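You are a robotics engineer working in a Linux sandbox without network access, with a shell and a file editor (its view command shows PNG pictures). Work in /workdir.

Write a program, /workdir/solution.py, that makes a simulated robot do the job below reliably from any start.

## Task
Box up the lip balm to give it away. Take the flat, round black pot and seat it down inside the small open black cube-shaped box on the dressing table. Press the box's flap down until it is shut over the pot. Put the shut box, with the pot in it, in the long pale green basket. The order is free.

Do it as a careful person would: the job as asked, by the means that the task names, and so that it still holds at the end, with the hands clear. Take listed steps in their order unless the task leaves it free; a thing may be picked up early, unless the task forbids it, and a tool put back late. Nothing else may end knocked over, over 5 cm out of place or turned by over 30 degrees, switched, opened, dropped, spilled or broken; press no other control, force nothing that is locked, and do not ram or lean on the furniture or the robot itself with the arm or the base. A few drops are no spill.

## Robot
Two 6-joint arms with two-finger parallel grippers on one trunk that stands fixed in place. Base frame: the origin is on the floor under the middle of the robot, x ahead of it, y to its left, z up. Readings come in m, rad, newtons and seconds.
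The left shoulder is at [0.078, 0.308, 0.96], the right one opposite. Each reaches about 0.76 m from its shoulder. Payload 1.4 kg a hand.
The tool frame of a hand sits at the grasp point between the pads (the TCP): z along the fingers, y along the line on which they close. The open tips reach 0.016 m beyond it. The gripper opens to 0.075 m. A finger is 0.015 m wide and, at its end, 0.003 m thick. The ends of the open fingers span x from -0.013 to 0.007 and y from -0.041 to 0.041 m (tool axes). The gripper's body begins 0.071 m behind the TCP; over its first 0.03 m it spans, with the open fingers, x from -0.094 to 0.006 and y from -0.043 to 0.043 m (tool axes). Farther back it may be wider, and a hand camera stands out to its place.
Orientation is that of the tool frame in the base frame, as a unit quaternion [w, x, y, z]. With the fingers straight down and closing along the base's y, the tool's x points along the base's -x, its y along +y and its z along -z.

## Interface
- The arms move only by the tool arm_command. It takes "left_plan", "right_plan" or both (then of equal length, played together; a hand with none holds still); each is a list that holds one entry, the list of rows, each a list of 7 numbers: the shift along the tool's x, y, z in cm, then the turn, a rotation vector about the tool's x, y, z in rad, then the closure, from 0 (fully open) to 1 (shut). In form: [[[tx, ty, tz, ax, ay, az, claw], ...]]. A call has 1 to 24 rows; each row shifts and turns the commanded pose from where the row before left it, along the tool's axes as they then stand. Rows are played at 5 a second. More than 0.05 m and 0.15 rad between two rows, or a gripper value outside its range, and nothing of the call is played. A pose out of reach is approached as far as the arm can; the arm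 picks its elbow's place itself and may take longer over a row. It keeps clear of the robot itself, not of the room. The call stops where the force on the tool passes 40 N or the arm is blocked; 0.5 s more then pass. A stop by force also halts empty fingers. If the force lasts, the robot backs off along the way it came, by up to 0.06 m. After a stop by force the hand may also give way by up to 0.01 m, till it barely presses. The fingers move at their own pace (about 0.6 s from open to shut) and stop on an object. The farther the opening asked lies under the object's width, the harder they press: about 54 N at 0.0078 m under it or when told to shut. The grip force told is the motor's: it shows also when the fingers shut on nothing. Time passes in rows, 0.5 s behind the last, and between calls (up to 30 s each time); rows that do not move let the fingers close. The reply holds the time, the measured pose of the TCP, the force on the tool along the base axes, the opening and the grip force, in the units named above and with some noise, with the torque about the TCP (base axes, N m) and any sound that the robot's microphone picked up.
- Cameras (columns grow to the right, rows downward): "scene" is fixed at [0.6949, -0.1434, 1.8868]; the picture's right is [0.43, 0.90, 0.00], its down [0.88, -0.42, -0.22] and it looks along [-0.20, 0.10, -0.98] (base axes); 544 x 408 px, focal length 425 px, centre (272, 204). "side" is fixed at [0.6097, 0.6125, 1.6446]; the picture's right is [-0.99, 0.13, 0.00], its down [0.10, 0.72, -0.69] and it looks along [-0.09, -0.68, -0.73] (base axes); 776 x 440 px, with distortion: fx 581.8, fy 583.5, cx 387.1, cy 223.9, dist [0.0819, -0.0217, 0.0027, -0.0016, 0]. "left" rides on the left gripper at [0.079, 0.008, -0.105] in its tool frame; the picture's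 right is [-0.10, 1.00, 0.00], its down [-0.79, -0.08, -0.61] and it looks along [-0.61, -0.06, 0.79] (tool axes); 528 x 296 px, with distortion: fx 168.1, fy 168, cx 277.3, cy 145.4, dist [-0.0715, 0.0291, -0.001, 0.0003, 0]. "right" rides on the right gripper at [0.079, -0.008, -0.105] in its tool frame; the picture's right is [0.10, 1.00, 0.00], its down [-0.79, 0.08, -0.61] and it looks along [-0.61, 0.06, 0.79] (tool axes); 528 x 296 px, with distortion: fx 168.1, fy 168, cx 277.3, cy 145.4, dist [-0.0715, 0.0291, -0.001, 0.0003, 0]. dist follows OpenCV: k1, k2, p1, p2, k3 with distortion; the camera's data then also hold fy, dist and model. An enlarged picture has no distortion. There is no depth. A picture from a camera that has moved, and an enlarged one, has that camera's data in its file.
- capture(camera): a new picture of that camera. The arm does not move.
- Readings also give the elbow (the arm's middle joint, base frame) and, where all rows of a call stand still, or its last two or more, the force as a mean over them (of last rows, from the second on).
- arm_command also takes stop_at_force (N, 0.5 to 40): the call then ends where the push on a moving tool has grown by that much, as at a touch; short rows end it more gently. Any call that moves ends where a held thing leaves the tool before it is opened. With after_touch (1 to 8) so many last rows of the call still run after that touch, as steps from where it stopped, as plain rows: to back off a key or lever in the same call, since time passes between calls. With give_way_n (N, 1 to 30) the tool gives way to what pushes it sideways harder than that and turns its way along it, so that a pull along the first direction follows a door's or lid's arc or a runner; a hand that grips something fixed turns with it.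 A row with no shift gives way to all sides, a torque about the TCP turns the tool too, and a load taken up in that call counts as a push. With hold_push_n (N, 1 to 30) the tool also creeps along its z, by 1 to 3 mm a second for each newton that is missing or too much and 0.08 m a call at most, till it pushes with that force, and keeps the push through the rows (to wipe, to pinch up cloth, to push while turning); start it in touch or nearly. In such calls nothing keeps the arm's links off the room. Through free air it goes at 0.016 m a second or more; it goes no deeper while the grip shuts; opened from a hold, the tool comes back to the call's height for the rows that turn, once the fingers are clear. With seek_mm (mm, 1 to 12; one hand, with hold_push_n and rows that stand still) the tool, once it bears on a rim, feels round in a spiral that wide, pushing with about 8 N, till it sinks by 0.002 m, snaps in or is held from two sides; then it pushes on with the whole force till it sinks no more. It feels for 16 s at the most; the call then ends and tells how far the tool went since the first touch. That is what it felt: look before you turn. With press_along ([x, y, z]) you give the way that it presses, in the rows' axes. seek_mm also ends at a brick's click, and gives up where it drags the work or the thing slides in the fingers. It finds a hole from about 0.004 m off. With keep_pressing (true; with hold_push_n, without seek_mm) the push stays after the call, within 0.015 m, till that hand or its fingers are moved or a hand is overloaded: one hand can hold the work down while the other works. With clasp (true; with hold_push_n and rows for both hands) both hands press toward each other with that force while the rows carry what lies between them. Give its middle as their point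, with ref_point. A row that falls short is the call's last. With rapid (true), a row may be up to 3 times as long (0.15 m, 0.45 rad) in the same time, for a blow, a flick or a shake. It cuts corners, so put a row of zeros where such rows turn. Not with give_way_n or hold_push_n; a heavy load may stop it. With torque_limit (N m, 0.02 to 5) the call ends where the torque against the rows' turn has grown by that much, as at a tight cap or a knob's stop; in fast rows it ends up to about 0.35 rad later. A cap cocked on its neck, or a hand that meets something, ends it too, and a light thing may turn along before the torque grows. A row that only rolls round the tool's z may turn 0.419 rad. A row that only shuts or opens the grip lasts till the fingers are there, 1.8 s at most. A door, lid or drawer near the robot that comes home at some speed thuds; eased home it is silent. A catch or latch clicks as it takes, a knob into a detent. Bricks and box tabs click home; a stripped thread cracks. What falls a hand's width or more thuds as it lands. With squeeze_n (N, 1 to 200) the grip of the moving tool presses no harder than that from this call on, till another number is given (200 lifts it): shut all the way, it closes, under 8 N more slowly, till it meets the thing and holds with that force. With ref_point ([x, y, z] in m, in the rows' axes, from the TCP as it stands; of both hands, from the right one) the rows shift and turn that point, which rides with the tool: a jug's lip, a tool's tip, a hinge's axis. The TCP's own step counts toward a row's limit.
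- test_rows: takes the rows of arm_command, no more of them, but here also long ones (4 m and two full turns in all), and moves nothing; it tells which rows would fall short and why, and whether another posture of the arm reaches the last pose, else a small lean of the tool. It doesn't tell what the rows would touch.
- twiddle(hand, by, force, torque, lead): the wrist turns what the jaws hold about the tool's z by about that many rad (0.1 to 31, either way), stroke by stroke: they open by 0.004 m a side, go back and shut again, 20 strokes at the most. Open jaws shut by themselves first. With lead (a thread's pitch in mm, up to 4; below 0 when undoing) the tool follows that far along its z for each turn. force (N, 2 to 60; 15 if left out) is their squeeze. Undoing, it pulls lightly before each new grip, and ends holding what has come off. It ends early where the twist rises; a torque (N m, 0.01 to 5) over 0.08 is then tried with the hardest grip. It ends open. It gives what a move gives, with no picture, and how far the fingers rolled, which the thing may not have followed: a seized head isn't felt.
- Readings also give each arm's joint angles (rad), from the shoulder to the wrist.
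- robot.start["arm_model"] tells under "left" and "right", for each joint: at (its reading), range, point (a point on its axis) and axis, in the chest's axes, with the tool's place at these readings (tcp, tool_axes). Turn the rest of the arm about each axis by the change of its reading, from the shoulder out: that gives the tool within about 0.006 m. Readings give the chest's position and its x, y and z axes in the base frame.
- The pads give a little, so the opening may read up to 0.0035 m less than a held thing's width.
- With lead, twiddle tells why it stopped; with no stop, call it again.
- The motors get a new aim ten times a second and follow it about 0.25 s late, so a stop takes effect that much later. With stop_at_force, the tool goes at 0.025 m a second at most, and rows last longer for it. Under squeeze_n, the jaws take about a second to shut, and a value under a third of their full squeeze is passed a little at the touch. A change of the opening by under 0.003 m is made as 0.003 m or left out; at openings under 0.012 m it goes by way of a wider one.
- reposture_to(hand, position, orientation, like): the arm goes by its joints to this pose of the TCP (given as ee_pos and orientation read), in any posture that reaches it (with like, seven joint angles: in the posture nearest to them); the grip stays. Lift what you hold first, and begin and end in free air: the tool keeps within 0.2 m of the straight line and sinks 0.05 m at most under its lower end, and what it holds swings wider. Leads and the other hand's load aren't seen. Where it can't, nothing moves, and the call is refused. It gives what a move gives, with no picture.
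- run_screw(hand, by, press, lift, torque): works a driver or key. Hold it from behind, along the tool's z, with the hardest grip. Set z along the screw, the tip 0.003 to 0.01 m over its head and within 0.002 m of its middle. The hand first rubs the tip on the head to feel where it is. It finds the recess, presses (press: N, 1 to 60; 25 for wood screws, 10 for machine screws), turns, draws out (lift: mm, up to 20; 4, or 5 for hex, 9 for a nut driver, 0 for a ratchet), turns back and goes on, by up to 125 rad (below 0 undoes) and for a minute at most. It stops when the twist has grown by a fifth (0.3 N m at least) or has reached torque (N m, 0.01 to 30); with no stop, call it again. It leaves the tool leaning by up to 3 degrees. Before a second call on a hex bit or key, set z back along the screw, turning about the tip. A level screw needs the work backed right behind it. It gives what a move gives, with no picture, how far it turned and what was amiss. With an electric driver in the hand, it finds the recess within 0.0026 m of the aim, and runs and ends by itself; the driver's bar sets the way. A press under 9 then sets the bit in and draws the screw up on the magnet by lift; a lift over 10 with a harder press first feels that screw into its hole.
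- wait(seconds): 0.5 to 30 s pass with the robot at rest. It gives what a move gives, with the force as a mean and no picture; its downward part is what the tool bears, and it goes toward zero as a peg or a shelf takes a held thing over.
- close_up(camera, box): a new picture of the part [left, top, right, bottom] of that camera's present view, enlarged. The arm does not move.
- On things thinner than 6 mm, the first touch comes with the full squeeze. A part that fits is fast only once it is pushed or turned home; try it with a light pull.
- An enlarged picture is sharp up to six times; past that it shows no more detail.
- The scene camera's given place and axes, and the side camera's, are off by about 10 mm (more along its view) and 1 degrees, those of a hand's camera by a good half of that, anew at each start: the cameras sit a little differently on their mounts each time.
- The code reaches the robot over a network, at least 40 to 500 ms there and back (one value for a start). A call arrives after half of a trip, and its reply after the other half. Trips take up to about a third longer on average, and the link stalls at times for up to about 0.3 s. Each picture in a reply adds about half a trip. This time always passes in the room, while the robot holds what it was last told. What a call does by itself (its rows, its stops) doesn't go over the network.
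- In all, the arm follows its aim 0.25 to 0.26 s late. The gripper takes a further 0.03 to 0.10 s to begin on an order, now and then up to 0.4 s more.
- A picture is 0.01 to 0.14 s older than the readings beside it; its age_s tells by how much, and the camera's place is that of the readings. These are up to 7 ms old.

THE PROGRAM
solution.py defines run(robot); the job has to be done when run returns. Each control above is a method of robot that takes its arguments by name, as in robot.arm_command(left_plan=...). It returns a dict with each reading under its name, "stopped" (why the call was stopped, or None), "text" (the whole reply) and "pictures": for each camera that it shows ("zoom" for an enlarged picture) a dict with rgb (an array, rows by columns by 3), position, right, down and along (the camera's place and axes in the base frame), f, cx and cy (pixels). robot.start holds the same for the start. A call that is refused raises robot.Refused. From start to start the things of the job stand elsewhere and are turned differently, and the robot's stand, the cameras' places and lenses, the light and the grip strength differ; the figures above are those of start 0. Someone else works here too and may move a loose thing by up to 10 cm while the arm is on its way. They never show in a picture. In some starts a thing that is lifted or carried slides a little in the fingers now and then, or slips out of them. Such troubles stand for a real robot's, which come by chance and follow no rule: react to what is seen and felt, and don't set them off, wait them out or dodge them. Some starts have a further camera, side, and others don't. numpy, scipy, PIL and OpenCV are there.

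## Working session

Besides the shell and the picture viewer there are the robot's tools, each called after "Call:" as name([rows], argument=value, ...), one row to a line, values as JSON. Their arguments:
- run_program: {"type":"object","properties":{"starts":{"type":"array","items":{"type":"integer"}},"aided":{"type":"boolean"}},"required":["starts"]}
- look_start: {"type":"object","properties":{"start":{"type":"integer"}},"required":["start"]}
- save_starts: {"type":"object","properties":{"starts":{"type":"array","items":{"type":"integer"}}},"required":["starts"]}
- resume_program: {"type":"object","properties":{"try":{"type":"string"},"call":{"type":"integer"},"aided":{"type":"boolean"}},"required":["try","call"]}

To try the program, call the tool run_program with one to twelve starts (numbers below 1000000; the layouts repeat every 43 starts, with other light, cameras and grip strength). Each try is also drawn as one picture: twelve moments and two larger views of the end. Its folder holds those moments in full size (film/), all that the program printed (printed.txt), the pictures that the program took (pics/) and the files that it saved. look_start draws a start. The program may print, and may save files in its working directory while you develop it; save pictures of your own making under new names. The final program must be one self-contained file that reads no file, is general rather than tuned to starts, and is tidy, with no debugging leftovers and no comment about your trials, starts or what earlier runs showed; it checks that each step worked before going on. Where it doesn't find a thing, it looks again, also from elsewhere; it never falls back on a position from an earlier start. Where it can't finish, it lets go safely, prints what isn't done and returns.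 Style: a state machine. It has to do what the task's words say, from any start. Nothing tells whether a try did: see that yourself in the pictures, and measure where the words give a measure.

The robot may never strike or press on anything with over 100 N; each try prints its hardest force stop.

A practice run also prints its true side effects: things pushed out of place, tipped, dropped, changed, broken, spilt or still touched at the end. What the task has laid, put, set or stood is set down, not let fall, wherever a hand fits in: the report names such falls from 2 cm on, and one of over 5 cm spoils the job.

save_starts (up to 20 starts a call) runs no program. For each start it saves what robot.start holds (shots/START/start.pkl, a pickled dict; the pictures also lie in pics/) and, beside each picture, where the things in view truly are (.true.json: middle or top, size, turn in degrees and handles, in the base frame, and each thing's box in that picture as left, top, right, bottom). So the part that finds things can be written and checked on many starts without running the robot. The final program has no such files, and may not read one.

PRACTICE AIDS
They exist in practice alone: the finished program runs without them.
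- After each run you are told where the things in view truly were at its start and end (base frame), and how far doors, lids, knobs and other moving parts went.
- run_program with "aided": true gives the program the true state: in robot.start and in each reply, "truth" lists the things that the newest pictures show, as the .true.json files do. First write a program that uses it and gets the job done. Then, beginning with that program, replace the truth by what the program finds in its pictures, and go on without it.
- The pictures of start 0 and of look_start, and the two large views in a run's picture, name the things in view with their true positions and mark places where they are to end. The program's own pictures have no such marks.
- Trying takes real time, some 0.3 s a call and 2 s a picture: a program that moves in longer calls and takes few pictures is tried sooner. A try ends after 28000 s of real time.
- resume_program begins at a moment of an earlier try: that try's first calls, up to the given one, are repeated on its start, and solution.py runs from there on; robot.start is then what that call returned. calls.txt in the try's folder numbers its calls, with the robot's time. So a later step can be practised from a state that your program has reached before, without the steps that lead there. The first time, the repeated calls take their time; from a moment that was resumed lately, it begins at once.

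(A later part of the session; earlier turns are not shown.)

```bash
cd /workdir && wc -l src/*.py && cat src/50_plan.py
```

```text
   195 src/10_geom.py
   185 src/20_vision.py
   229 src/30_arm.py
    87 src/40_survey.py
   181 src/45_table.py
   243 src/50_plan.py
   496 src/60_job.py
    21 src/x_dev.py
    75 src/x_exp1.py
    51 src/x_exp2.py
    42 src/x_exp3.py
    16 src/x_exp4.py
    97 src/x_log.py
    34 src/x_util.py
  1952 total


# ------------------------------------------------------------------ planning
# A plan's cost grows as reach and clearance get tight; it is infinite where they give out.

SPARE, TIGHT_SPARE, LET_GO = 0.028, 0.011, 0.008
Plan = namedtuple("Plan", "cost arm grip width spare goal", defaults=[np.inf, None, None, None, SPARE, None])
PITCHES = np.radians([10, 20, 25, 30, 35, 40, 45, 50, 55, 60, 65])
SWINGS = np.radians(np.arange(-60, 61, 10))
SKEWS = np.radians([0, -10, 10, -20, 20, -30, 30])
TILTS = np.radians([0, -5, 5, -10, 10, -16, 16])
ONE_MOVE = 1.5
POT_DEPTH = 0.015
POT_HOVER, BOX_HOVER, BASKET_HOVER, SEAT_HOVER = 0.05, 0.035, 0.07, 0.085


def hand_points(opening):
    """Points all over the fingers, the gripper's body and its camera."""
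    levels = np.array([16, 13, 7, 1, -5, -11, -20, -29, -38, -50, -62]) / 1000
    _, front, back, inner, outer = (np.interp(-levels, -FINGER[:, 0], column) for column in FINGER.T)
    fingers = [np.stack([front + (back - front) * part, side * (opening / 2 + face), levels], 1)
               for part in (0, 0.3, 0.65, 1) for face in (inner, outer) for side in (-1, 1)]
    body = corners([-0.094, -0.045, 0.006], np.linspace(-1, 1, 5) * (opening / 2 + 0.03), [-0.071, -0.1])
    stalk = corners([0.02, 0.04, 0.06], [-0.01, 0.01], [-0.116])
    camera = corners([0.073, 0.097], [-0.019, 0, 0.019], [-0.129, -0.105])
    return np.vstack(fingers + [body, stalk, camera])


def laden(grip, opening):
    """The hand's points together with those of its load, save for the load's foot."""
    sides = [-BOX_HALF, 0, BOX_HALF]
    return np.vstack([hand_points(opening), carry(inverse(grip), corners(sides, sides, [0.012, BOX_HEIGHT]))])


def hand_at(x, y, z, heading, pitch):
    """The tool's pose with the fingertips' lowest corner at this place."""
    R = tool_axes(heading, pitch)
    return frame(R, np.stack(np.broadcast_arrays(x, y, z), -1) - R @ FINGERTIP)


def pitch_of(T):
    return np.pi - tilt_of(T)


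def pinch(margin, plenty):
    return np.where(margin > 0.0015, np.maximum(plenty / np.maximum(margin, 0.0015) - 1, 0), np.inf)


def cheapest(plans):
    return min(plans, key=lambda plan: plan.cost, default=Plan())


def pot_grip(heading, pitch, depth=POT_DEPTH, short=0.0015):
    return hand_at(-short * np.cos(heading), -short * np.sin(heading), POT_HEIGHT - depth, heading, pitch)


def box_grips(width):
    """Kinds of grip across the box or on one wall, heading along x, and a cost for each."""
    if width == WALL_WIDTH:
        pitch, height, inset = grid(PITCHES, [0.029, 0.032, 0.035], [0, 0.004, 0.008])
        return hand_at(inset, 0, height, 0, pitch), (pitch / 1.2) ** 2 + height * 60 + 2 * (height > 0.033)
    tips = np.vstack([corners([-0.008, 0, 0.008], [0], [0.018, 0.026, 0.032]), corners([-0.015], [0], [0.032, 0.035])])
    pitch, tip = grid(PITCHES, np.arange(len(tips)))
    inset, _, height = tips[tip].T
    liking = (pitch / 1.2) ** 2 + ((height - 0.022) / 0.012) ** 2 + (inset / 0.012) ** 2
    return hand_at(inset, 0, height, 0, pitch), liking


def flap_path(angle):
    """Where the fingertip goes, in the box's frame: behind the flap and round with it till it is shut."""
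    arc = [HINGE + 0.037 * flap_axes(a)[0] for a in np.linspace(angle, 0, int(angle / 0.2) + 2)]
    behind = flap_axes(angle)[1]
    return np.array([arc[0] + 0.018 * np.r_[behind[:2], max(behind[2], 0.1)]] + arc)


class Planner:
    def __init__(self, table):
        self.table, self.placings = table, {}

    def rate(self, arm, poses, points, blocks, hover, plenty=0.012, slack=0):
        """The cost of coming down to each of these poses from `hover` above it."""
        poses = np.stack([arm.above(poses, hover * part) for part in (0, 0.3, 1)], 1)
        cost = pinch(arm.joints_for(poses)[1].min(1), plenty)
        for some in np.array_split(np.flatnonzero(cost < np.inf), len(cost) // 300 + 1):
            gaps = self.table.gaps(carry(poses[some], points), blocks)
            cost[some] += pinch(gaps.min(1) + slack, 0.01).sum(1)
        return cost + (wrap(yaw_of(poses[:, 0]) + np.pi - arm.bearing(poses[:, 0, :3, 3])) / 1.2) ** 2

    def route(self, arm, goal, points, blocks):
        """Joint angles on the way to a goal, with the shoulder raised no more than it takes to keep clear."""
        best = -np.inf, None
        for first, last in sorted(zip(*grid(*[[0, 0.04, 0.08, 0.13, 0.2, 0.3]] * 2)), key=sum):
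            stops = np.array([arm.q, arm.q - SHOULDER * first, goal - SHOULDER * last, goal])
            poses = arm.pose_at(np.vstack([np.linspace(a, b, n) for a, b, n in zip(stops, stops[1:], (5, 40, 5))]))
            gaps = self.table.gaps(carry(poses, points), blocks)
            away = np.linalg.norm(poses[:, None, :2, 3] - poses[[0, -1], :2, 3], axis=-1)
            needed = np.minimum((gaps[[0, -1]] + 0.15 * away[..., None]).min(1), 0.022)
            best = max(best, ((gaps - needed).min(), stops[1:]), key=lambda pair: pair[0])
            if best[0] > -0.002:
                break
        return best[1]

    @staticmethod
    def vantage(arm, place, way):
        """A pose from which the hand's camera has a good view of a place; there are three ways."""
        back, height, pitch, swing = [(0.09, 0.13, 0.5, 0), (0.05, 0.15, 0.3, 0.5), (0.12, 0.12, 0.65, -0.5)][way]
        heading, more = arm.bearing(place) + swing, np.arange(0, 0.3, 0.01)
        poses = hand_at(place[0] - (back + more) * np.cos(heading), place[1] - (back + more) * np.sin(heading),
                        TABLE + height, heading, pitch + more)
        return poses[np.minimum(arm.joints_for(poses)[1], 0.012).argmax()]

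    def lookout(self, arm, pose, thing, hover, blocks):
        """A pose over this one, and much like it, from which the hand's camera has a clear view of a thing.
        Till the thing is seen in its place, the whole hand had best stay higher than it."""
        up, back, nod = grid(np.linspace(0, 0.075, 6), np.linspace(0, 0.06, 5), np.linspace(0, 0.48, 7))
        over, heading = arm.above(pose, hover), yaw_of(pose) + np.pi
        x, y, z = carry(over, FINGERTIP[None])[0]
        poses = hand_at(x - back * np.cos(heading), y - back * np.sin(heading), z + up, heading, pitch_of(over) - nod)
        joints, room = arm.joints_for(poses)
        points = carry(poses, hand_points(arm.opening))
        cost = abs(joints - arm.joints_for(pose)[0]).sum(1) + 4 * self.table.hidden(poses @ arm.mount, thing.place)
        cost += 150 * np.maximum(thing.peak + 0.014 - points[..., 2].min(1), 0)
        return poses[np.argmin(cost + pinch(room, 0.003) + pinch(self.table.gaps(points, blocks), 0.004).sum(1))]

    def take_pot(self, arm, pot, blocks):
        """The best grip on the pot for each pitch. Near a wall the fingers open less and reach less far."""
        swing, pitch = grid(np.radians(np.arange(-100, 101, 10)), PITCHES)
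        heading, plans = arm.bearing(pot[:3, 3]) + swing - yaw_of(pot), []
        usual, shallow = pot_grip(heading, pitch), pot_grip(heading, pitch, 0.012, 0.004)
        for grips, spare, slack, extra in ((usual, SPARE, 0, 0), (usual, TIGHT_SPARE, 0, 2), (shallow, TIGHT_SPARE, 0.003, 6)):
            points = np.vstack([hand_points(POT_WIDTH + spare), hand_points(POT_WIDTH + spare / 3)])
            costs = self.rate(arm, pot @ grips, points, blocks, POT_HOVER, slack=slack) + ((pitch - 0.5) / 0.5) ** 2 + extra
            plans += [Plan(cost, arm, grip, POT_WIDTH, spare) for cost, grip in zip(costs, grips)]
        return [cheapest(plans[first::len(PITCHES)]) for first in range(len(PITCHES))]

    def seat_pot(self, arm, box, angle, pitches=PITCHES):
        """The best way down into the box, as a heading in the box's frame, for each pitch."""
        swing, pitch = grid(SWINGS, pitches)
        heading = arm.bearing(box[:3, 3]) + swing - yaw_of(box)
        poses = box @ raised(pot_grip(heading, pitch), BOX_HEIGHT + POT_DEPTH - POT_HEIGHT + 0.002)
        cost = self.rate(arm, poses, hand_points(POT_WIDTH + LET_GO), box_blocks(box, angle)[:1], SEAT_HOVER, 0.02)
        cost[cost < np.inf] += 5 * self.table.hidden(poses[cost < np.inf] @ arm.mount, box[:3, 3])
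        cost = (cost + 2 * swing ** 2).reshape(len(SWINGS), -1)
        return cost.min(0), heading.reshape(cost.shape)[cost.argmin(0), 0]

    def pack(self, arm, takings, box, angle):
        seatings = self.seat_pot(arm, box, angle)[0]
        return cheapest(plan._replace(cost=plan.cost + 2 * cost) for plan, cost in zip(takings, seatings))

    def shut(self, arm, box, angle):
        """How to hold the closed fingers that press the flap down; `grip` is their path."""
        swing, pitch = grid(SWINGS[::2], PITCHES[1:])
        tips = flap_path(angle)
        paths = hand_at(*tips.T, (arm.bearing(box[:3, 3]) + swing - yaw_of(box))[:, None], pitch[:, None])
        points = hand_points(0.002)
        cost = np.maximum(self.rate(arm, box @ paths[:, 0], points, box_blocks(box, angle), BOX_HOVER),
                          self.rate(arm, box @ paths[:, -1], points, [], BOX_HOVER)) + ((pitch - 0.5) / 0.5) ** 2
        return Plan(cost.min(), arm, paths[cost.argmin()])

    def take_box(self, arm, box, angle, blocks, extra=0):
        """The best grip on the box for each face and pitch. From the side, an open
        flap is in the way of a grip across the box, so the front wall is pinched."""
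        plans = []
        for face in range(4):
            width = WALL_WIDTH if face % 2 and angle > 0 else BOX_WIDTH
            kinds, liking = box_grips(width)
            grips = upright((width - BOX_WIDTH) / 2, 0, 0, face * np.pi / 2 + SKEWS) @ kinds[:, None]
            cost = self.rate(arm, box @ grips.reshape(-1, 4, 4), hand_points(width + SPARE),
                             box_blocks(box, angle, width == WALL_WIDTH) + blocks, BOX_HOVER)
            cost = cost.reshape(len(kinds), -1) + (liking + extra)[:, None] + (SKEWS / 0.14) ** 2
            for c, poses in zip(cost.reshape(len(PITCHES), -1), grips.reshape(len(PITCHES), -1, 4, 4)):
                plans.append(Plan(c.min(), arm, poses[c.argmin()], width))
        return [plan for plan in plans if plan.cost < np.inf]

    def put_in_basket(self, way):
        """Where in the basket the box is best set down when held this way."""
        along, side, askew, drop = grid(np.linspace(-0.075, 0.075, 7), np.arange(4) * np.pi / 2,
                                        np.radians([0, -9, 9]), [0, 0.012])
        goals = self.table.basket.pose @ upright(along, 0, BASKET_FLOOR + drop, side + askew)
        cost = self.rate(way.arm, goals @ way.grip, laden(way.grip, BOX_WIDTH + LET_GO), [], BASKET_HOVER) + 250 * drop
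        return way._replace(cost=way.cost + cost.min(), goal=goals[cost.argmin()])

    def put_back(self, way, origin, blocks):
        """Where to set a load down again: where it came from, or on bare table near there."""
        goals = np.concatenate([origin[None], self.stands([], {})[0]])
        far = np.linalg.norm(goals[:, :2, 3] - origin[:2, 3], axis=1) / 0.05
        some = np.argsort(far + pinch(way.arm.joints_for(goals @ way.grip)[1], 0.012))[:60]
        cost = far[some] + self.rate(way.arm, goals[some] @ way.grip, laden(way.grip, way.width + LET_GO), blocks, BOX_HOVER)
        return way._replace(cost=way.cost + cost.min(), goal=goals[some[cost.argmin()]])

    def deliver(self, arm, box):
        if arm not in self.placings:
            self.placings[arm] = np.array([self.put_in_basket(Plan(0, arm, grip)).cost for grip in box_grips(BOX_WIDTH)[0]])
        if self.placings[arm].min() == np.inf:
            return Plan()
        return cheapest(self.take_box(arm, box, 0, [], self.placings[arm]))

    @property
    def least_placing(self):
        return min((cost.min() for cost in self.placings.values()), default=0)

    def work_left(self, arms, takings, box, angle):
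        """The cost of the rest of the job, were the box to stand here."""
        cost = cheapest(self.pack(arm, takings[arm], box, angle) for arm in takings).cost if takings else 0
        if cost < np.inf and angle > 0:
            cost += cheapest(self.shut(arm, box, angle) for arm in arms).cost
        return cost + cheapest(self.deliver(arm, box) for arm in arms).cost if cost < np.inf else cost

    def stands(self, arms, takings):
        """Poses for the box on bare table, and a rough cost of working on it there."""
        x, y, yaw = grid(np.arange(0.36, 0.75, 0.015), np.arange(-0.4, 0.4, 0.02), np.radians(np.arange(0, 360, 15)))
        poses = upright(x, y, TABLE, yaw)
        places = poses[:, :3, 3]
        free = self.table.free_around(places)
        rough = 2 * pinch(free - 0.037, 0.02) + np.maximum(0.1 - free, 0) * 10
        for arm in arms:
            rough = rough + (np.maximum(np.linalg.norm(places[:, :2] - arm.base[:2], axis=1) - 0.54, 0) / 0.06) ** 2
        if takings:
            packer = min(takings, key=lambda arm: cheapest(takings[arm]).cost)
            rough = rough + (wrap(yaw - packer.bearing(places)) / 0.7) ** 2
        return poses[rough < 40], rough[rough < 40]

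    def move_box(self, arms, takings, box, angle, blocks):
        grips = [plan for arm in arms for plan in self.take_box(arm, box, angle, blocks)]
        return self.best_stand(arms, takings, grips, angle, blocks) if grips else Plan()

    def best_stand(self, arms, takings, grips, angle, blocks):
        """Where to carry the box with one of these grips, for the rest of the job to go best."""
        goals, rough = self.stands(arms, takings)
        estimate = np.array([plan.cost + pinch(plan.arm.joints_for(goals @ plan.grip)[1], 0.012) for plan in grips])
        points, plans = [laden(plan.grip, plan.width + SPARE) for plan in grips], []
        for index in np.argsort(estimate.min(0) + rough)[:600]:
            goal = goals[index]
            costs = {i: grips[i].cost + self.rate(grips[i].arm, (goal @ grips[i].grip)[None], points[i], blocks, BOX_HOVER)[0]
                     for i in estimate[:, index].argsort()[:5]}
            carrying = cheapest(grips[i]._replace(cost=cost, goal=goal) for i, cost in costs.items())
            if carrying.cost < np.inf:
                # A poor stand is no dead end: the box can be moved on from there.
                rest = min(self.work_left(arms, takings, goal, angle), self.least_placing + ONE_MOVE * 3 + rough[index])
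                plans.append(carrying._replace(cost=carrying.cost + rough[index] / 2 + rest))
            if len(plans) == 20:
                break
        return cheapest(plans)
```

```bash
cd /workdir && cat src/60_job.py
```

```text
# ------------------------------------------------------------------- the job

Load = namedtuple("Load", "arm thing width held")
Sighting = namedtuple("Sighting", "share thing filled")
ANY_FLAP = np.radians([0, 20, 45, 75, 105, 130, 155])
MOST_SETBACKS, MOST_MOVES = 10, 4


def good(found):
    return found.hits >= 30 and found.share >= 0.5


def merits(fits):
    return np.array([found.share + 2 * found.flap for found in fits])


def levelled(pose, z):
    return upright(*pose[:2, 3], z, yaw_of(pose))


class Job:
    """The state machine. Each state does its step, checks it, and returns the next state."""

    def __init__(self, robot):
        self.robot = robot
        self.arms = [Arm(robot, "left"), Arm(robot, "right")]
        self.table = self.planner = self.plan = self.pot = self.box = self.last_box = self.load = None
        self.packed = self.pressed = self.shut = self.delivered = False
        self.setbacks = self.moves = 0
        self.trouble = None

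    def run(self):
        state = self.survey
        while state:
            try:
                state = state()
            except (Trouble, self.robot.Refused) as trouble:
                self.trouble, self.setbacks = trouble, self.setbacks + 1
                if isinstance(trouble, Slipped):
                    self.load = None
                state = self.recover if self.setbacks < MOST_SETBACKS else self.give_up

    # ---- states

    def survey(self):
        """Map the table with the arms out of the way."""
        for arm in self.arms:
            self.park(arm)
        picture = self.robot.capture(camera="scene")["pictures"]["scene"]
        view = View(picture, camera_pose(picture))
        self.last_box, self.pot, self.box = self.box or self.last_box, None, None
        self.table = Table(view)
        self.planner = Planner(self.table)
        self.spot_things(view, partial(close_up, self.robot, "scene", view.pose), 0)
        return self.search if self.missing() else self.take_stock

    def search(self):
        """Look from elsewhere for what the scene camera does not show."""
        for eye in self.other_eyes():
            self.spot_things(eye([0.62, 0, TABLE], 9), eye, 0.025)
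            if not self.missing():
                return self.take_stock
        raise Trouble(f"the {self.missing()} is not in sight")

    def take_stock(self):
        self.delivered = self.packed and self.shut and self.table.basket.holds(self.box.place)
        if self.delivered:
            return self.finish
        if self.shut and not self.packed:
            self.trouble = "the flap fell shut on the empty box"
            return self.give_up
        self.recognise_box()
        lost = any(arm.seen_at is None for arm in self.arms)
        return self.get_bearings if lost or self.box.votes is not None else self.choose

    def get_bearings(self):
        """Tie the arms to the map at the box, and see on which side its hinge is."""
        by_distance = sorted(self.arms, key=lambda arm: np.linalg.norm(self.box.place - arm.base))
        for arm in by_distance:
            if arm.seen_at is None or self.box.votes is not None:
                self.inspect(arm, self.box)
                self.park(arm)
        self.box.votes = None
        return self.survey

    def choose(self):
        """Take the next step where the box stands, or move it first if that is better."""
        planner, box = self.planner, self.box
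        takings = self.takings()
        if self.pot and not takings:
            raise Trouble("no hand can get at the pot")
        cost = planner.work_left(self.arms, takings, box.pose, box.angle)
        if self.moves < MOST_MOVES and cost > planner.least_placing + ONE_MOVE + 1:
            self.plan = planner.move_box(self.arms, takings, box.pose, box.angle, self.blocks(box))
            if self.plan.cost + ONE_MOVE * (1 + self.moves / 3) < cost:
                return self.move_box
        if self.pot:
            state, plans = self.fetch_pot, [planner.pack(arm, takings[arm], box.pose, box.angle) for arm in takings]
        elif not self.shut:
            state, plans = self.shut_flap, [planner.shut(arm, box.pose, box.angle) for arm in self.arms]
        else:
            state, plans = self.deliver, [planner.deliver(arm, box.pose) for arm in self.arms]
        self.plan = self.feasible(cheapest(plans), "work on the box")
        return state

    def move_box(self):
        arm, box, takings = self.plan.arm, self.box, self.takings()
        self.inspect(arm, box)
        self.take(self.plan, box, BOX_HOVER)
        self.moves += 1
        plan = self.planner.best_stand(self.arms, takings, self.ways_held(), box.angle, self.blocks(box))
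        self.set_down(self.feasible(plan, "stand the box elsewhere"), BOX_HOVER, SPARE)
        return self.survey

    def fetch_pot(self):
        arm = self.plan.arm
        self.inspect(arm, self.box)
        self.inspect(arm, self.pot)
        takings = self.planner.take_pot(arm, self.pot.pose, self.box.blocks())
        plan = self.planner.pack(arm, takings, self.box.pose, self.box.angle)
        self.take(self.feasible(plan, "bring the pot into the box"), self.pot, POT_HOVER)
        return self.seat_pot

    def seat_pot(self):
        """The camera is least sure how far ahead the pot sits in the fingers, so later tries aim off that way."""
        arm, box = self.load.arm, self.box
        for count, ahead in enumerate([0, 0.0025, -0.0025, 0.005]):
            self.travel(arm, arm.above(self.over_box(), SEAT_HOVER))
            self.feel_load()
            self.travel(arm, arm.above(self.over_box(), 0.04))
            self.look(arm, box, far=count == 0, touched=count > 0)
            arm.descend(arm.above(self.over_box(), 0.011))
            base = self.load.held[:3, 3] - ahead * np.cross([0, 1, 0], self.load.held[:3, 2])
            if self.line_up_pot(base) and self.lower_pot(base):
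                self.let_go(LET_GO, 0.06, slant=-0.5 * box.pose[:3, 0])
                self.packed, self.pot = True, None
                return self.survey
            arm.rise(0.04)
        raise Trouble("the pot does not go into the box")

    def shut_flap(self):
        arm, box = self.plan.arm, self.box
        self.inspect(arm, box)
        arm.grip(0.002)
        for _ in range(3):
            path = self.feasible(self.planner.shut(arm, box.pose, box.angle), "press the flap").grip
            self.travel(arm, arm.above(box.pose @ path[-1], 0.06))
            self.look(arm, box)
            path = box.pose @ path
            self.travel(arm, arm.above(path[0], 0.022))
            arm.descend(path[0])
            self.pressed, arm.clicked = True, False
            arm.follow(raised(path[1:], 0.001))
            while not arm.clicked and arm.lead[1] < 0.035 and arm.pose[2, 3] > path[-1, 2, 3] - 0.007:
                arm.dip(0.006)
            arm.rise(0.05)
            self.look(arm, box, touched=True, angles=ANY_FLAP, likely=0)
            if box.angle < (0.3 if arm.clicked else 0.05):
                self.shut, box.angle = True, 0
                return self.survey
        raise Trouble("the flap does not stay shut")

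    def deliver(self):
        arm, box, basket = self.plan.arm, self.box, self.table.basket
        self.inspect(arm, basket)
        self.inspect(arm, box)
        self.planner = Planner(self.table)
        self.take(self.feasible(self.planner.deliver(arm, box.pose), "deliver the box"), box, BOX_HOVER)
        plan = self.in_basket()
        self.travel(arm, arm.above(plan.goal @ plan.grip, BASKET_HOVER))
        self.look(arm, basket)
        self.feel_load()
        self.set_down(self.in_basket(), BASKET_HOVER, LET_GO)
        return self.survey

    def recover(self):
        """Put back what is held, get the hands clear, and start over from a new survey."""
        if self.load and self.holds():
            thing = self.load.thing
            self.load.arm.rise(0.03)
            plan = cheapest(self.planner.put_back(way, thing.pose, self.blocks(thing)) for way in self.ways_held())
            self.set_down(self.feasible(plan, f"put the {thing.name} back"), BASKET_HOVER, LET_GO)
        self.load = None
        if isinstance(self.trouble, Unseen):
            self.box.votes = np.zeros(4)
            for arm in self.arms:
                arm.forget()
        return self.survey

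    def give_up(self):
        for step in [self.recover, self.lay_down] + [partial(self.park, arm) for arm in self.arms]:
            with suppress(Trouble, self.robot.Refused):
                step()
        steps = {"put the pot in the box": self.packed, "shut the flap": self.shut,
                 "put the box in the green basket": self.delivered}
        print(f"Not done: {'; '.join(step for step, done in steps.items() if not done)}. Last, {self.trouble}.")

    def finish(self):
        print("Done: the pot is in the shut box, and the box is in the green basket.")

    # ---- seeing

    def missing(self):
        found = {"green basket": self.table.basket, "box": self.box, "pot": self.pot or self.packed}
        return " and the ".join(name for name, thing in found.items() if not thing)

    def other_eyes(self):
        """Further ways to get a view of a point: the side camera, then each hand's from high up."""
        if "side" in self.robot.start["pictures"]:
            yield partial(close_up, self.robot, "side", camera_pose(self.robot.start["pictures"]["side"]))
        for arm in self.arms:
            arm.grip(FULL_OPENING)
            for heading in (-0.75 * arm.side, 0):
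                out = arm.base[:2] + 0.45 * np.array([np.cos(heading), np.sin(heading)])
                self.travel(arm, hand_at(*out, TABLE + 0.19, heading, 0.3))
                yield arm.view_map
            self.park(arm)

    def spot_things(self, view, eye, doubt):
        """Put on the map what a view shows and is not on it yet; `eye` gives close-ups."""
        table, top = self.table, self.table.inward > 0
        found = {}
        if table.basket is None:
            score, pose = find_green_basket(view, top)
            table.basket = Basket(pose, doubt) if score > 0.02 else None
        spots = list(dark_spots(view, top))
        if self.last_box and all(np.linalg.norm(spot - self.last_box.place) > 0.012 for spot in spots):
            spots.append(self.last_box.place)
        for spot in spots:
            sighting = self.identify(eye(spot + 0.025 * UP, 0.16), spot, doubt)
            if sighting.share > max(0.66, found.get(sighting.thing.name, sighting._replace(share=0)).share):
                found[sighting.thing.name] = sighting
        if "pot" in found and not self.pot:
            self.pot = found["pot"].thing
        if "box" in found:
            self.box = self.box or found["box"].thing
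            self.shut = self.box.angle == 0
            if found["box"].filled is not None and not self.pressed:
                self.packed = found["box"].filled
        self.packed = self.packed and not self.pot
        table.mark_clutter(filter(None, [self.pot, self.box]))

    def identify(self, view, spot, doubt):
        """Tell the pot from the open and the shut box in a close-up of a dark spot."""
        view.cover(self.table.walls_between(view.pose[:3, 3], spot), 2)
        turned = upright(*spot, np.radians(np.arange(0, 360, 15)))
        ajar = self.last_box.angle if self.last_box and self.last_box.angle else FLAP_OPEN
        as_open, as_shut, as_pot = (
            max((match(view, shape, guess, 0.012) for guess in guesses), key=lambda scored: scored[0])[1]
            for shape, guesses in ((box_shape(ajar), turned), (box_shape(0), turned[:6]), (pot_shape(), turned[:1])))
        box = self.last_box or Box(None)
        fits = [box.fit(view, pose, ajar, 0.012, 0.015) for pose in as_open @ QUARTERS]
        fits.append(max((box.fit(view, pose, 0, 0.012, 0.015) for pose in (as_open, as_shut)),
                        key=lambda found: found.share))
        fits.append(Pot(None).fit(view, as_pot, 0, 0.012, 0.015))
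        favour = np.eye(6)[4] * np.select([self.shut, self.pressed, self.packed], [0.1, -0.1, -0.3], -1)
        best = np.argmax(merits(fits) + favour)
        share = fits[best].share + favour[best]
        if fits[best].hits < 40:
            return Sighting(0, Pot(None), None)
        middle = view.project(carry(fits[best].pose, 0.025 * UP[None]))
        floor = self.table.floor_at(spot)
        pose = upright(*view.on_level(middle, floor + 0.025)[0, :2], floor, yaw_of(fits[best].pose))
        thing = (Pot if best == 5 else Box)(pose, doubt)
        thing.angle = ajar if best < 4 else 0
        if best >= 4:
            return Sighting(share, thing, None)
        thing.votes = np.roll(merits(fits[:4]), -best) / 2
        return Sighting(share, thing, Box.filled(view, fits[best].pose))

    def recognise_box(self):
        """A box that stands where it was left has its hinge where it was."""
        box, last = self.box, self.last_box
        if last is None:
            return
        change = wrap(yaw_of(last.pose) - yaw_of(box.pose))
        if np.linalg.norm(box.place - last.place) > 0.02 + box.spread[0] or abs(wrap(change, np.pi / 2)) > 0.3:
            for arm in self.arms:
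                arm.forget()
        elif last.votes is None:
            box.pose, box.votes = box.pose @ QUARTERS[round(change / (np.pi / 2)) % 4], None

    def inspect(self, arm, thing):
        """Look at a thing from well above, and from elsewhere if it isn't made out."""
        for other in self.arms:
            if other is not arm:
                self.park(other)
        if arm.closure > 0:
            arm.grip(FULL_OPENING)
        angles = None
        if thing is self.box and self.packed and not self.shut:
            angles = ANY_FLAP if self.pressed else ANY_FLAP[ANY_FLAP > 1]
        for way in np.roll(range(3), -(self.setbacks // 2)):
            self.travel(arm, self.planner.vantage(arm, thing.place, way))
            if not arm.calibrated:
                arm.calibrate()
            with suppress(Unseen):
                if arm.calibrated:
                    return self.look(arm, thing, far=True, angles=angles)
        raise Unseen(f"the {arm.name} camera does not find the {thing.name}")

    def sight(self, arm, thing, guesses, spread, tilt=0.05):
        """A close-up by a hand's camera, and the fit of each guess (pose, angle) in it."""
        back = inverse(arm.pose)
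        view = arm.view(carry(back @ thing.pose, np.array([[0, 0, thing.height / 2]]))[0], thing.span + 2 * spread)
        if self.load:
            view.cover(placed(self.load.held, self.load.thing.shape_at(self.load.thing.angle)), 4)
        return [thing.fit(view, back @ pose, angle, spread, tilt) for pose, angle in guesses]

    def look(self, arm, thing, far=False, touched=False, angles=None, likely=None, tilt=0.05):
        """Bring the arm's bearings and the thing's place up to date from where the hand is."""
        votes = np.zeros(1) if thing.votes is None else thing.votes
        likely = thing.angle if likely is None else likely
        sides, angles = grid(np.arange(len(votes)), [likely] if angles is None else angles)
        poses = thing.pose @ QUARTERS[sides]
        reach = 0.035 if arm.seen_at is None or thing.spread[0] > 0.02 else 0.015 if far else 0.008
        fits = self.sight(arm, thing, zip(poses, angles), reach, tilt)
        scores = merits(fits) + votes[sides] - 0.03 * abs(angles - likely)
        best = np.argmax(scores)
        if not good(fits[best]):
            kind = Unclear if fits[best].share > 0.25 else Unseen
            raise kind(f"the {arm.name} camera does not find the {thing.name}")
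        spread = np.maximum(thing.spread, [0.008, 0.008, 0, 0, 0, 0.2]) if touched else thing.spread
        pose = arm.learn(fits[best], poses[best], spread)
        if pose is None:
            raise Unseen(f"the {thing.name} is not where it was")
        thing.pose, thing.spread = levelled(pose, thing.place[2]), np.minimum(thing.spread, Pot.spread)
        if thing is self.box:
            thing.angle = 0 if self.shut else max(fits[best].angle, 0.01)
            votes = np.roll(scores.reshape(len(votes), -1).max(1), -sides[best])
            thing.votes = votes if (votes[1:] > votes[0] - 0.5).any() else None

    def holds(self):
        return self.load.width - 0.006 < self.load.arm.opening < self.load.width + 0.016

    def see_load(self):
        """Fit the load in the fingers: roughly, and closely as if it had just slid down."""
        arm, thing, _, held = self.load
        view = arm.view(carry(held, np.array([[0, 0, 0.02]]))[0], thing.span)
        if thing is self.pot:
            view.cover(placed(inverse(arm.pose) @ self.box.pose, box_shape(self.box.angle)), 6)
        slid = held @ upright(0, 0, np.arange(-0.012, 0.0055, 0.001), 0)
        pivoted = [from_step(np.r_[0, 0, 0, 0, pivot, 0]) @ held for pivot in thing.pivots]
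        fit_from = partial(fit, view, thing.shape_at, angle=thing.angle, spread=thing.give + thing.freedom)
        fits = [fit_from(pose) for pose in [*slid[2::5], *pivoted]] + [fit_from(pose, reaches=[2.5] * 2) for pose in slid]
        return max(fits, key=lambda found: found.hits and found.hits * (1 - tilt_of(inverse(held) @ found.pose)))

    def feel_load(self):
        """Check that the load is still held, and see how it sits in the fingers."""
        arm, thing, width, held = self.load
        found = self.see_load()
        if self.holds() and not good(found):
            arm.rise(0.04)
            found = self.see_load()
        if not self.holds() or not good(found):
            if width == WALL_WIDTH:
                # The fingers cannot tell a pinched wall from nothing, so they open just clear of the rim.
                arm.descend(raised(thing.pose @ inverse(held), 0.015))
                self.let_go(SPARE, 0.06)
            raise Trouble(f"the {thing.name} is not held properly")
        self.load = self.load._replace(held=found.pose)
        if carry(inverse(found.pose), FINGERTIP[None])[0, 2] > thing.top - 0.003:
            raise Trouble(f"the {thing.name} has slid to the very fingertips")

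    # ---- moving

    def blocks(self, *left_out):
        return [part for thing in (self.pot, self.box) if thing and thing not in left_out for part in thing.blocks()]

    def takings(self):
        """The hands that can take the pot, with their grips on it."""
        takings = {arm: self.planner.take_pot(arm, self.pot.pose, self.box.blocks()) for arm in self.arms if self.pot}
        return {arm: grips for arm, grips in takings.items() if cheapest(grips).cost < np.inf}

    @staticmethod
    def feasible(plan, purpose):
        if plan.cost == np.inf:
            raise Trouble(f"there is no way to {purpose}")
        return plan

    def travel(self, arm, pose):
        goal, room = arm.joints_for(pose)
        if room < -0.003:
            raise Trouble(f"a pose is out of the {arm.name} arm's reach")
        self.travel_joints(arm, goal)

    def travel_joints(self, arm, goal):
        points, blocks = hand_points(arm.opening), self.blocks()
        if self.load:
            points = np.vstack([laden(inverse(self.load.held), arm.opening), self.load.held[:3, 3]])
            blocks = self.blocks(self.load.thing)
        arm.run_joints(self.planner.route(arm, goal, points, blocks) if self.planner else [goal])

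    def park(self, arm):
        if abs(arm.q - PARKED).max() > 0.1:
            if carry(arm.pose, FINGERTIP[None])[0, 2] < TABLE + 0.07:
                arm.grip(min(arm.opening + LET_GO, FULL_OPENING))
                arm.rise(0.06)
            self.travel_joints(arm, PARKED)

    def take(self, plan, thing, hover):
        arm = plan.arm
        arm.grip(plan.width + plan.spare)
        self.travel(arm, self.planner.lookout(arm, thing.pose @ plan.grip, thing, hover, self.blocks()))
        self.look(arm, thing)
        goal = thing.pose @ plan.grip
        if np.linalg.norm(arm.pose[:2, 3] - goal[:2, 3]) > 0.012 or pitch_of(arm.pose) < pitch_of(goal) - 0.03:
            self.travel(arm, arm.above(goal, hover))
        arm.descend(arm.above(goal, 0.008))
        if self.table.hidden((arm.pose @ arm.mount)[None], thing.place)[0] < 0.3:
            with suppress(Unclear):
                self.look(arm, thing, tilt=0.004)
        goal = thing.pose @ plan.grip
        arm.descend(goal)
        arm.settle(FINGERTIP, carry(goal, FINGERTIP[None])[0], 0.002, 3)
        for squeeze in thing.squeezes:
            arm.grip(0, squeeze)
        # The closing fingers turn the thing square and bring what they pinch between them.
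        held = inverse(arm.pose) @ thing.pose @ upright(0, 0, 0, wrap(yaw_of(plan.grip), np.pi / 2))
        pinched = carry(held, np.array([[-BOX_HALF * (plan.width == WALL_WIDTH), 0, 0.02]]))[0]
        self.load = Load(arm, thing, plan.width, moved(held, [0, -pinched[1], 0]))
        if not self.holds():
            raise Trouble(f"the fingers missed the {thing.name}")
        arm.rise(0.06 if thing is self.pot else 0.03)
        self.feel_load()

    def ways_held(self):
        """The grip as it is, and with the load tipped a little about the line between the fingers."""
        arm, _, width, held = self.load
        grip = inverse(held)
        tipped = [from_step(np.r_[0, 0, BOX_HALF * abs(tilt), grip[:3, 1] * tilt]) @ grip for tilt in TILTS]
        return [Plan((tilt / 0.1) ** 2, arm, grip, width) for tilt, grip in zip(TILTS, tipped)]

    def set_down(self, plan, hover, more):
        arm, thing, _, held = self.load
        self.travel(arm, arm.above(plan.goal @ plan.grip, hover))
        arm.descend(plan.goal @ plan.grip)
        thing.pose = levelled(arm.pose @ held, self.table.floor_at(plan.goal[:3, 3]))
        self.let_go(more, 0.07)

    def lay_down(self):
        """Lower what is still held till it touches, and let go."""
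        if self.load:
            arm = self.load.arm
            height = (arm.pose @ self.load.held)[2, 3] - TABLE
            with suppress(Trouble):
                arm.run_joints([arm.q + SHOULDER * height / 0.55], stop_at_force=15)
            self.let_go(LET_GO, 0.07)

    def let_go(self, more, height, slant=0):
        arm, _, width, _ = self.load
        arm.grip(max(width, arm.opening) + more)
        self.load = None
        arm.rise(height, slant)

    def in_basket(self):
        return self.feasible(cheapest(map(self.planner.put_in_basket, self.ways_held())), "set the box in the basket")

    def over_box(self):
        """The tool's pose at which the pot's base lies level in the box's mouth."""
        grip = inverse(self.load.held)
        cost, heading = self.planner.seat_pot(self.load.arm, self.box.pose, self.box.angle, [pitch_of(grip)])
        self.feasible(Plan(cost[0]), "bring the pot into the box")
        return self.box.pose @ upright(0, 0, BOX_HEIGHT, heading[0] - yaw_of(grip) - np.pi) @ grip

    def line_up_pot(self, base):
        """Hover just over the mouth till a fresh look shows the pot's base lined up with it."""
        arm = self.load.arm
        for count in range(7):
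            self.look(arm, self.box)
            mouth = self.box.place + (BOX_HEIGHT - 0.001) * UP
            if arm.settle(base, mouth, 0.0006 + 0.0001 * count, 5, 0.013) and arm.hopping:
                return True
        return False

    def lower_pot(self, base):
        """Take the pot down till the fingers near the rim; it has gone in if the box kept its place."""
        arm, box = self.load.arm, self.box
        rim = box.place + BOX_HEIGHT * UP
        for _ in range(4):
            height = carry(arm.pose, base[None])[0, 2] - rim[2]
            if height > -0.003:
                arm.dip((height + 0.004) / 0.55)
        depth = carry(inverse(self.load.held), FINGERTIP[None])[0, 2] - 0.002
        arm.run_joints([arm.q + arm.steer(base, rim - depth * UP)])
        found = self.sight(arm, box, [(box.pose, box.angle)], 0.008)[0]
        if not good(found):
            return False
        x, y, z = carry(inverse(found.pose), base[None])[0]
        return max(abs(x), abs(y)) < 0.0035 and z < BOX_HEIGHT - 0.004


def run(robot):
    Job(robot).run()
```

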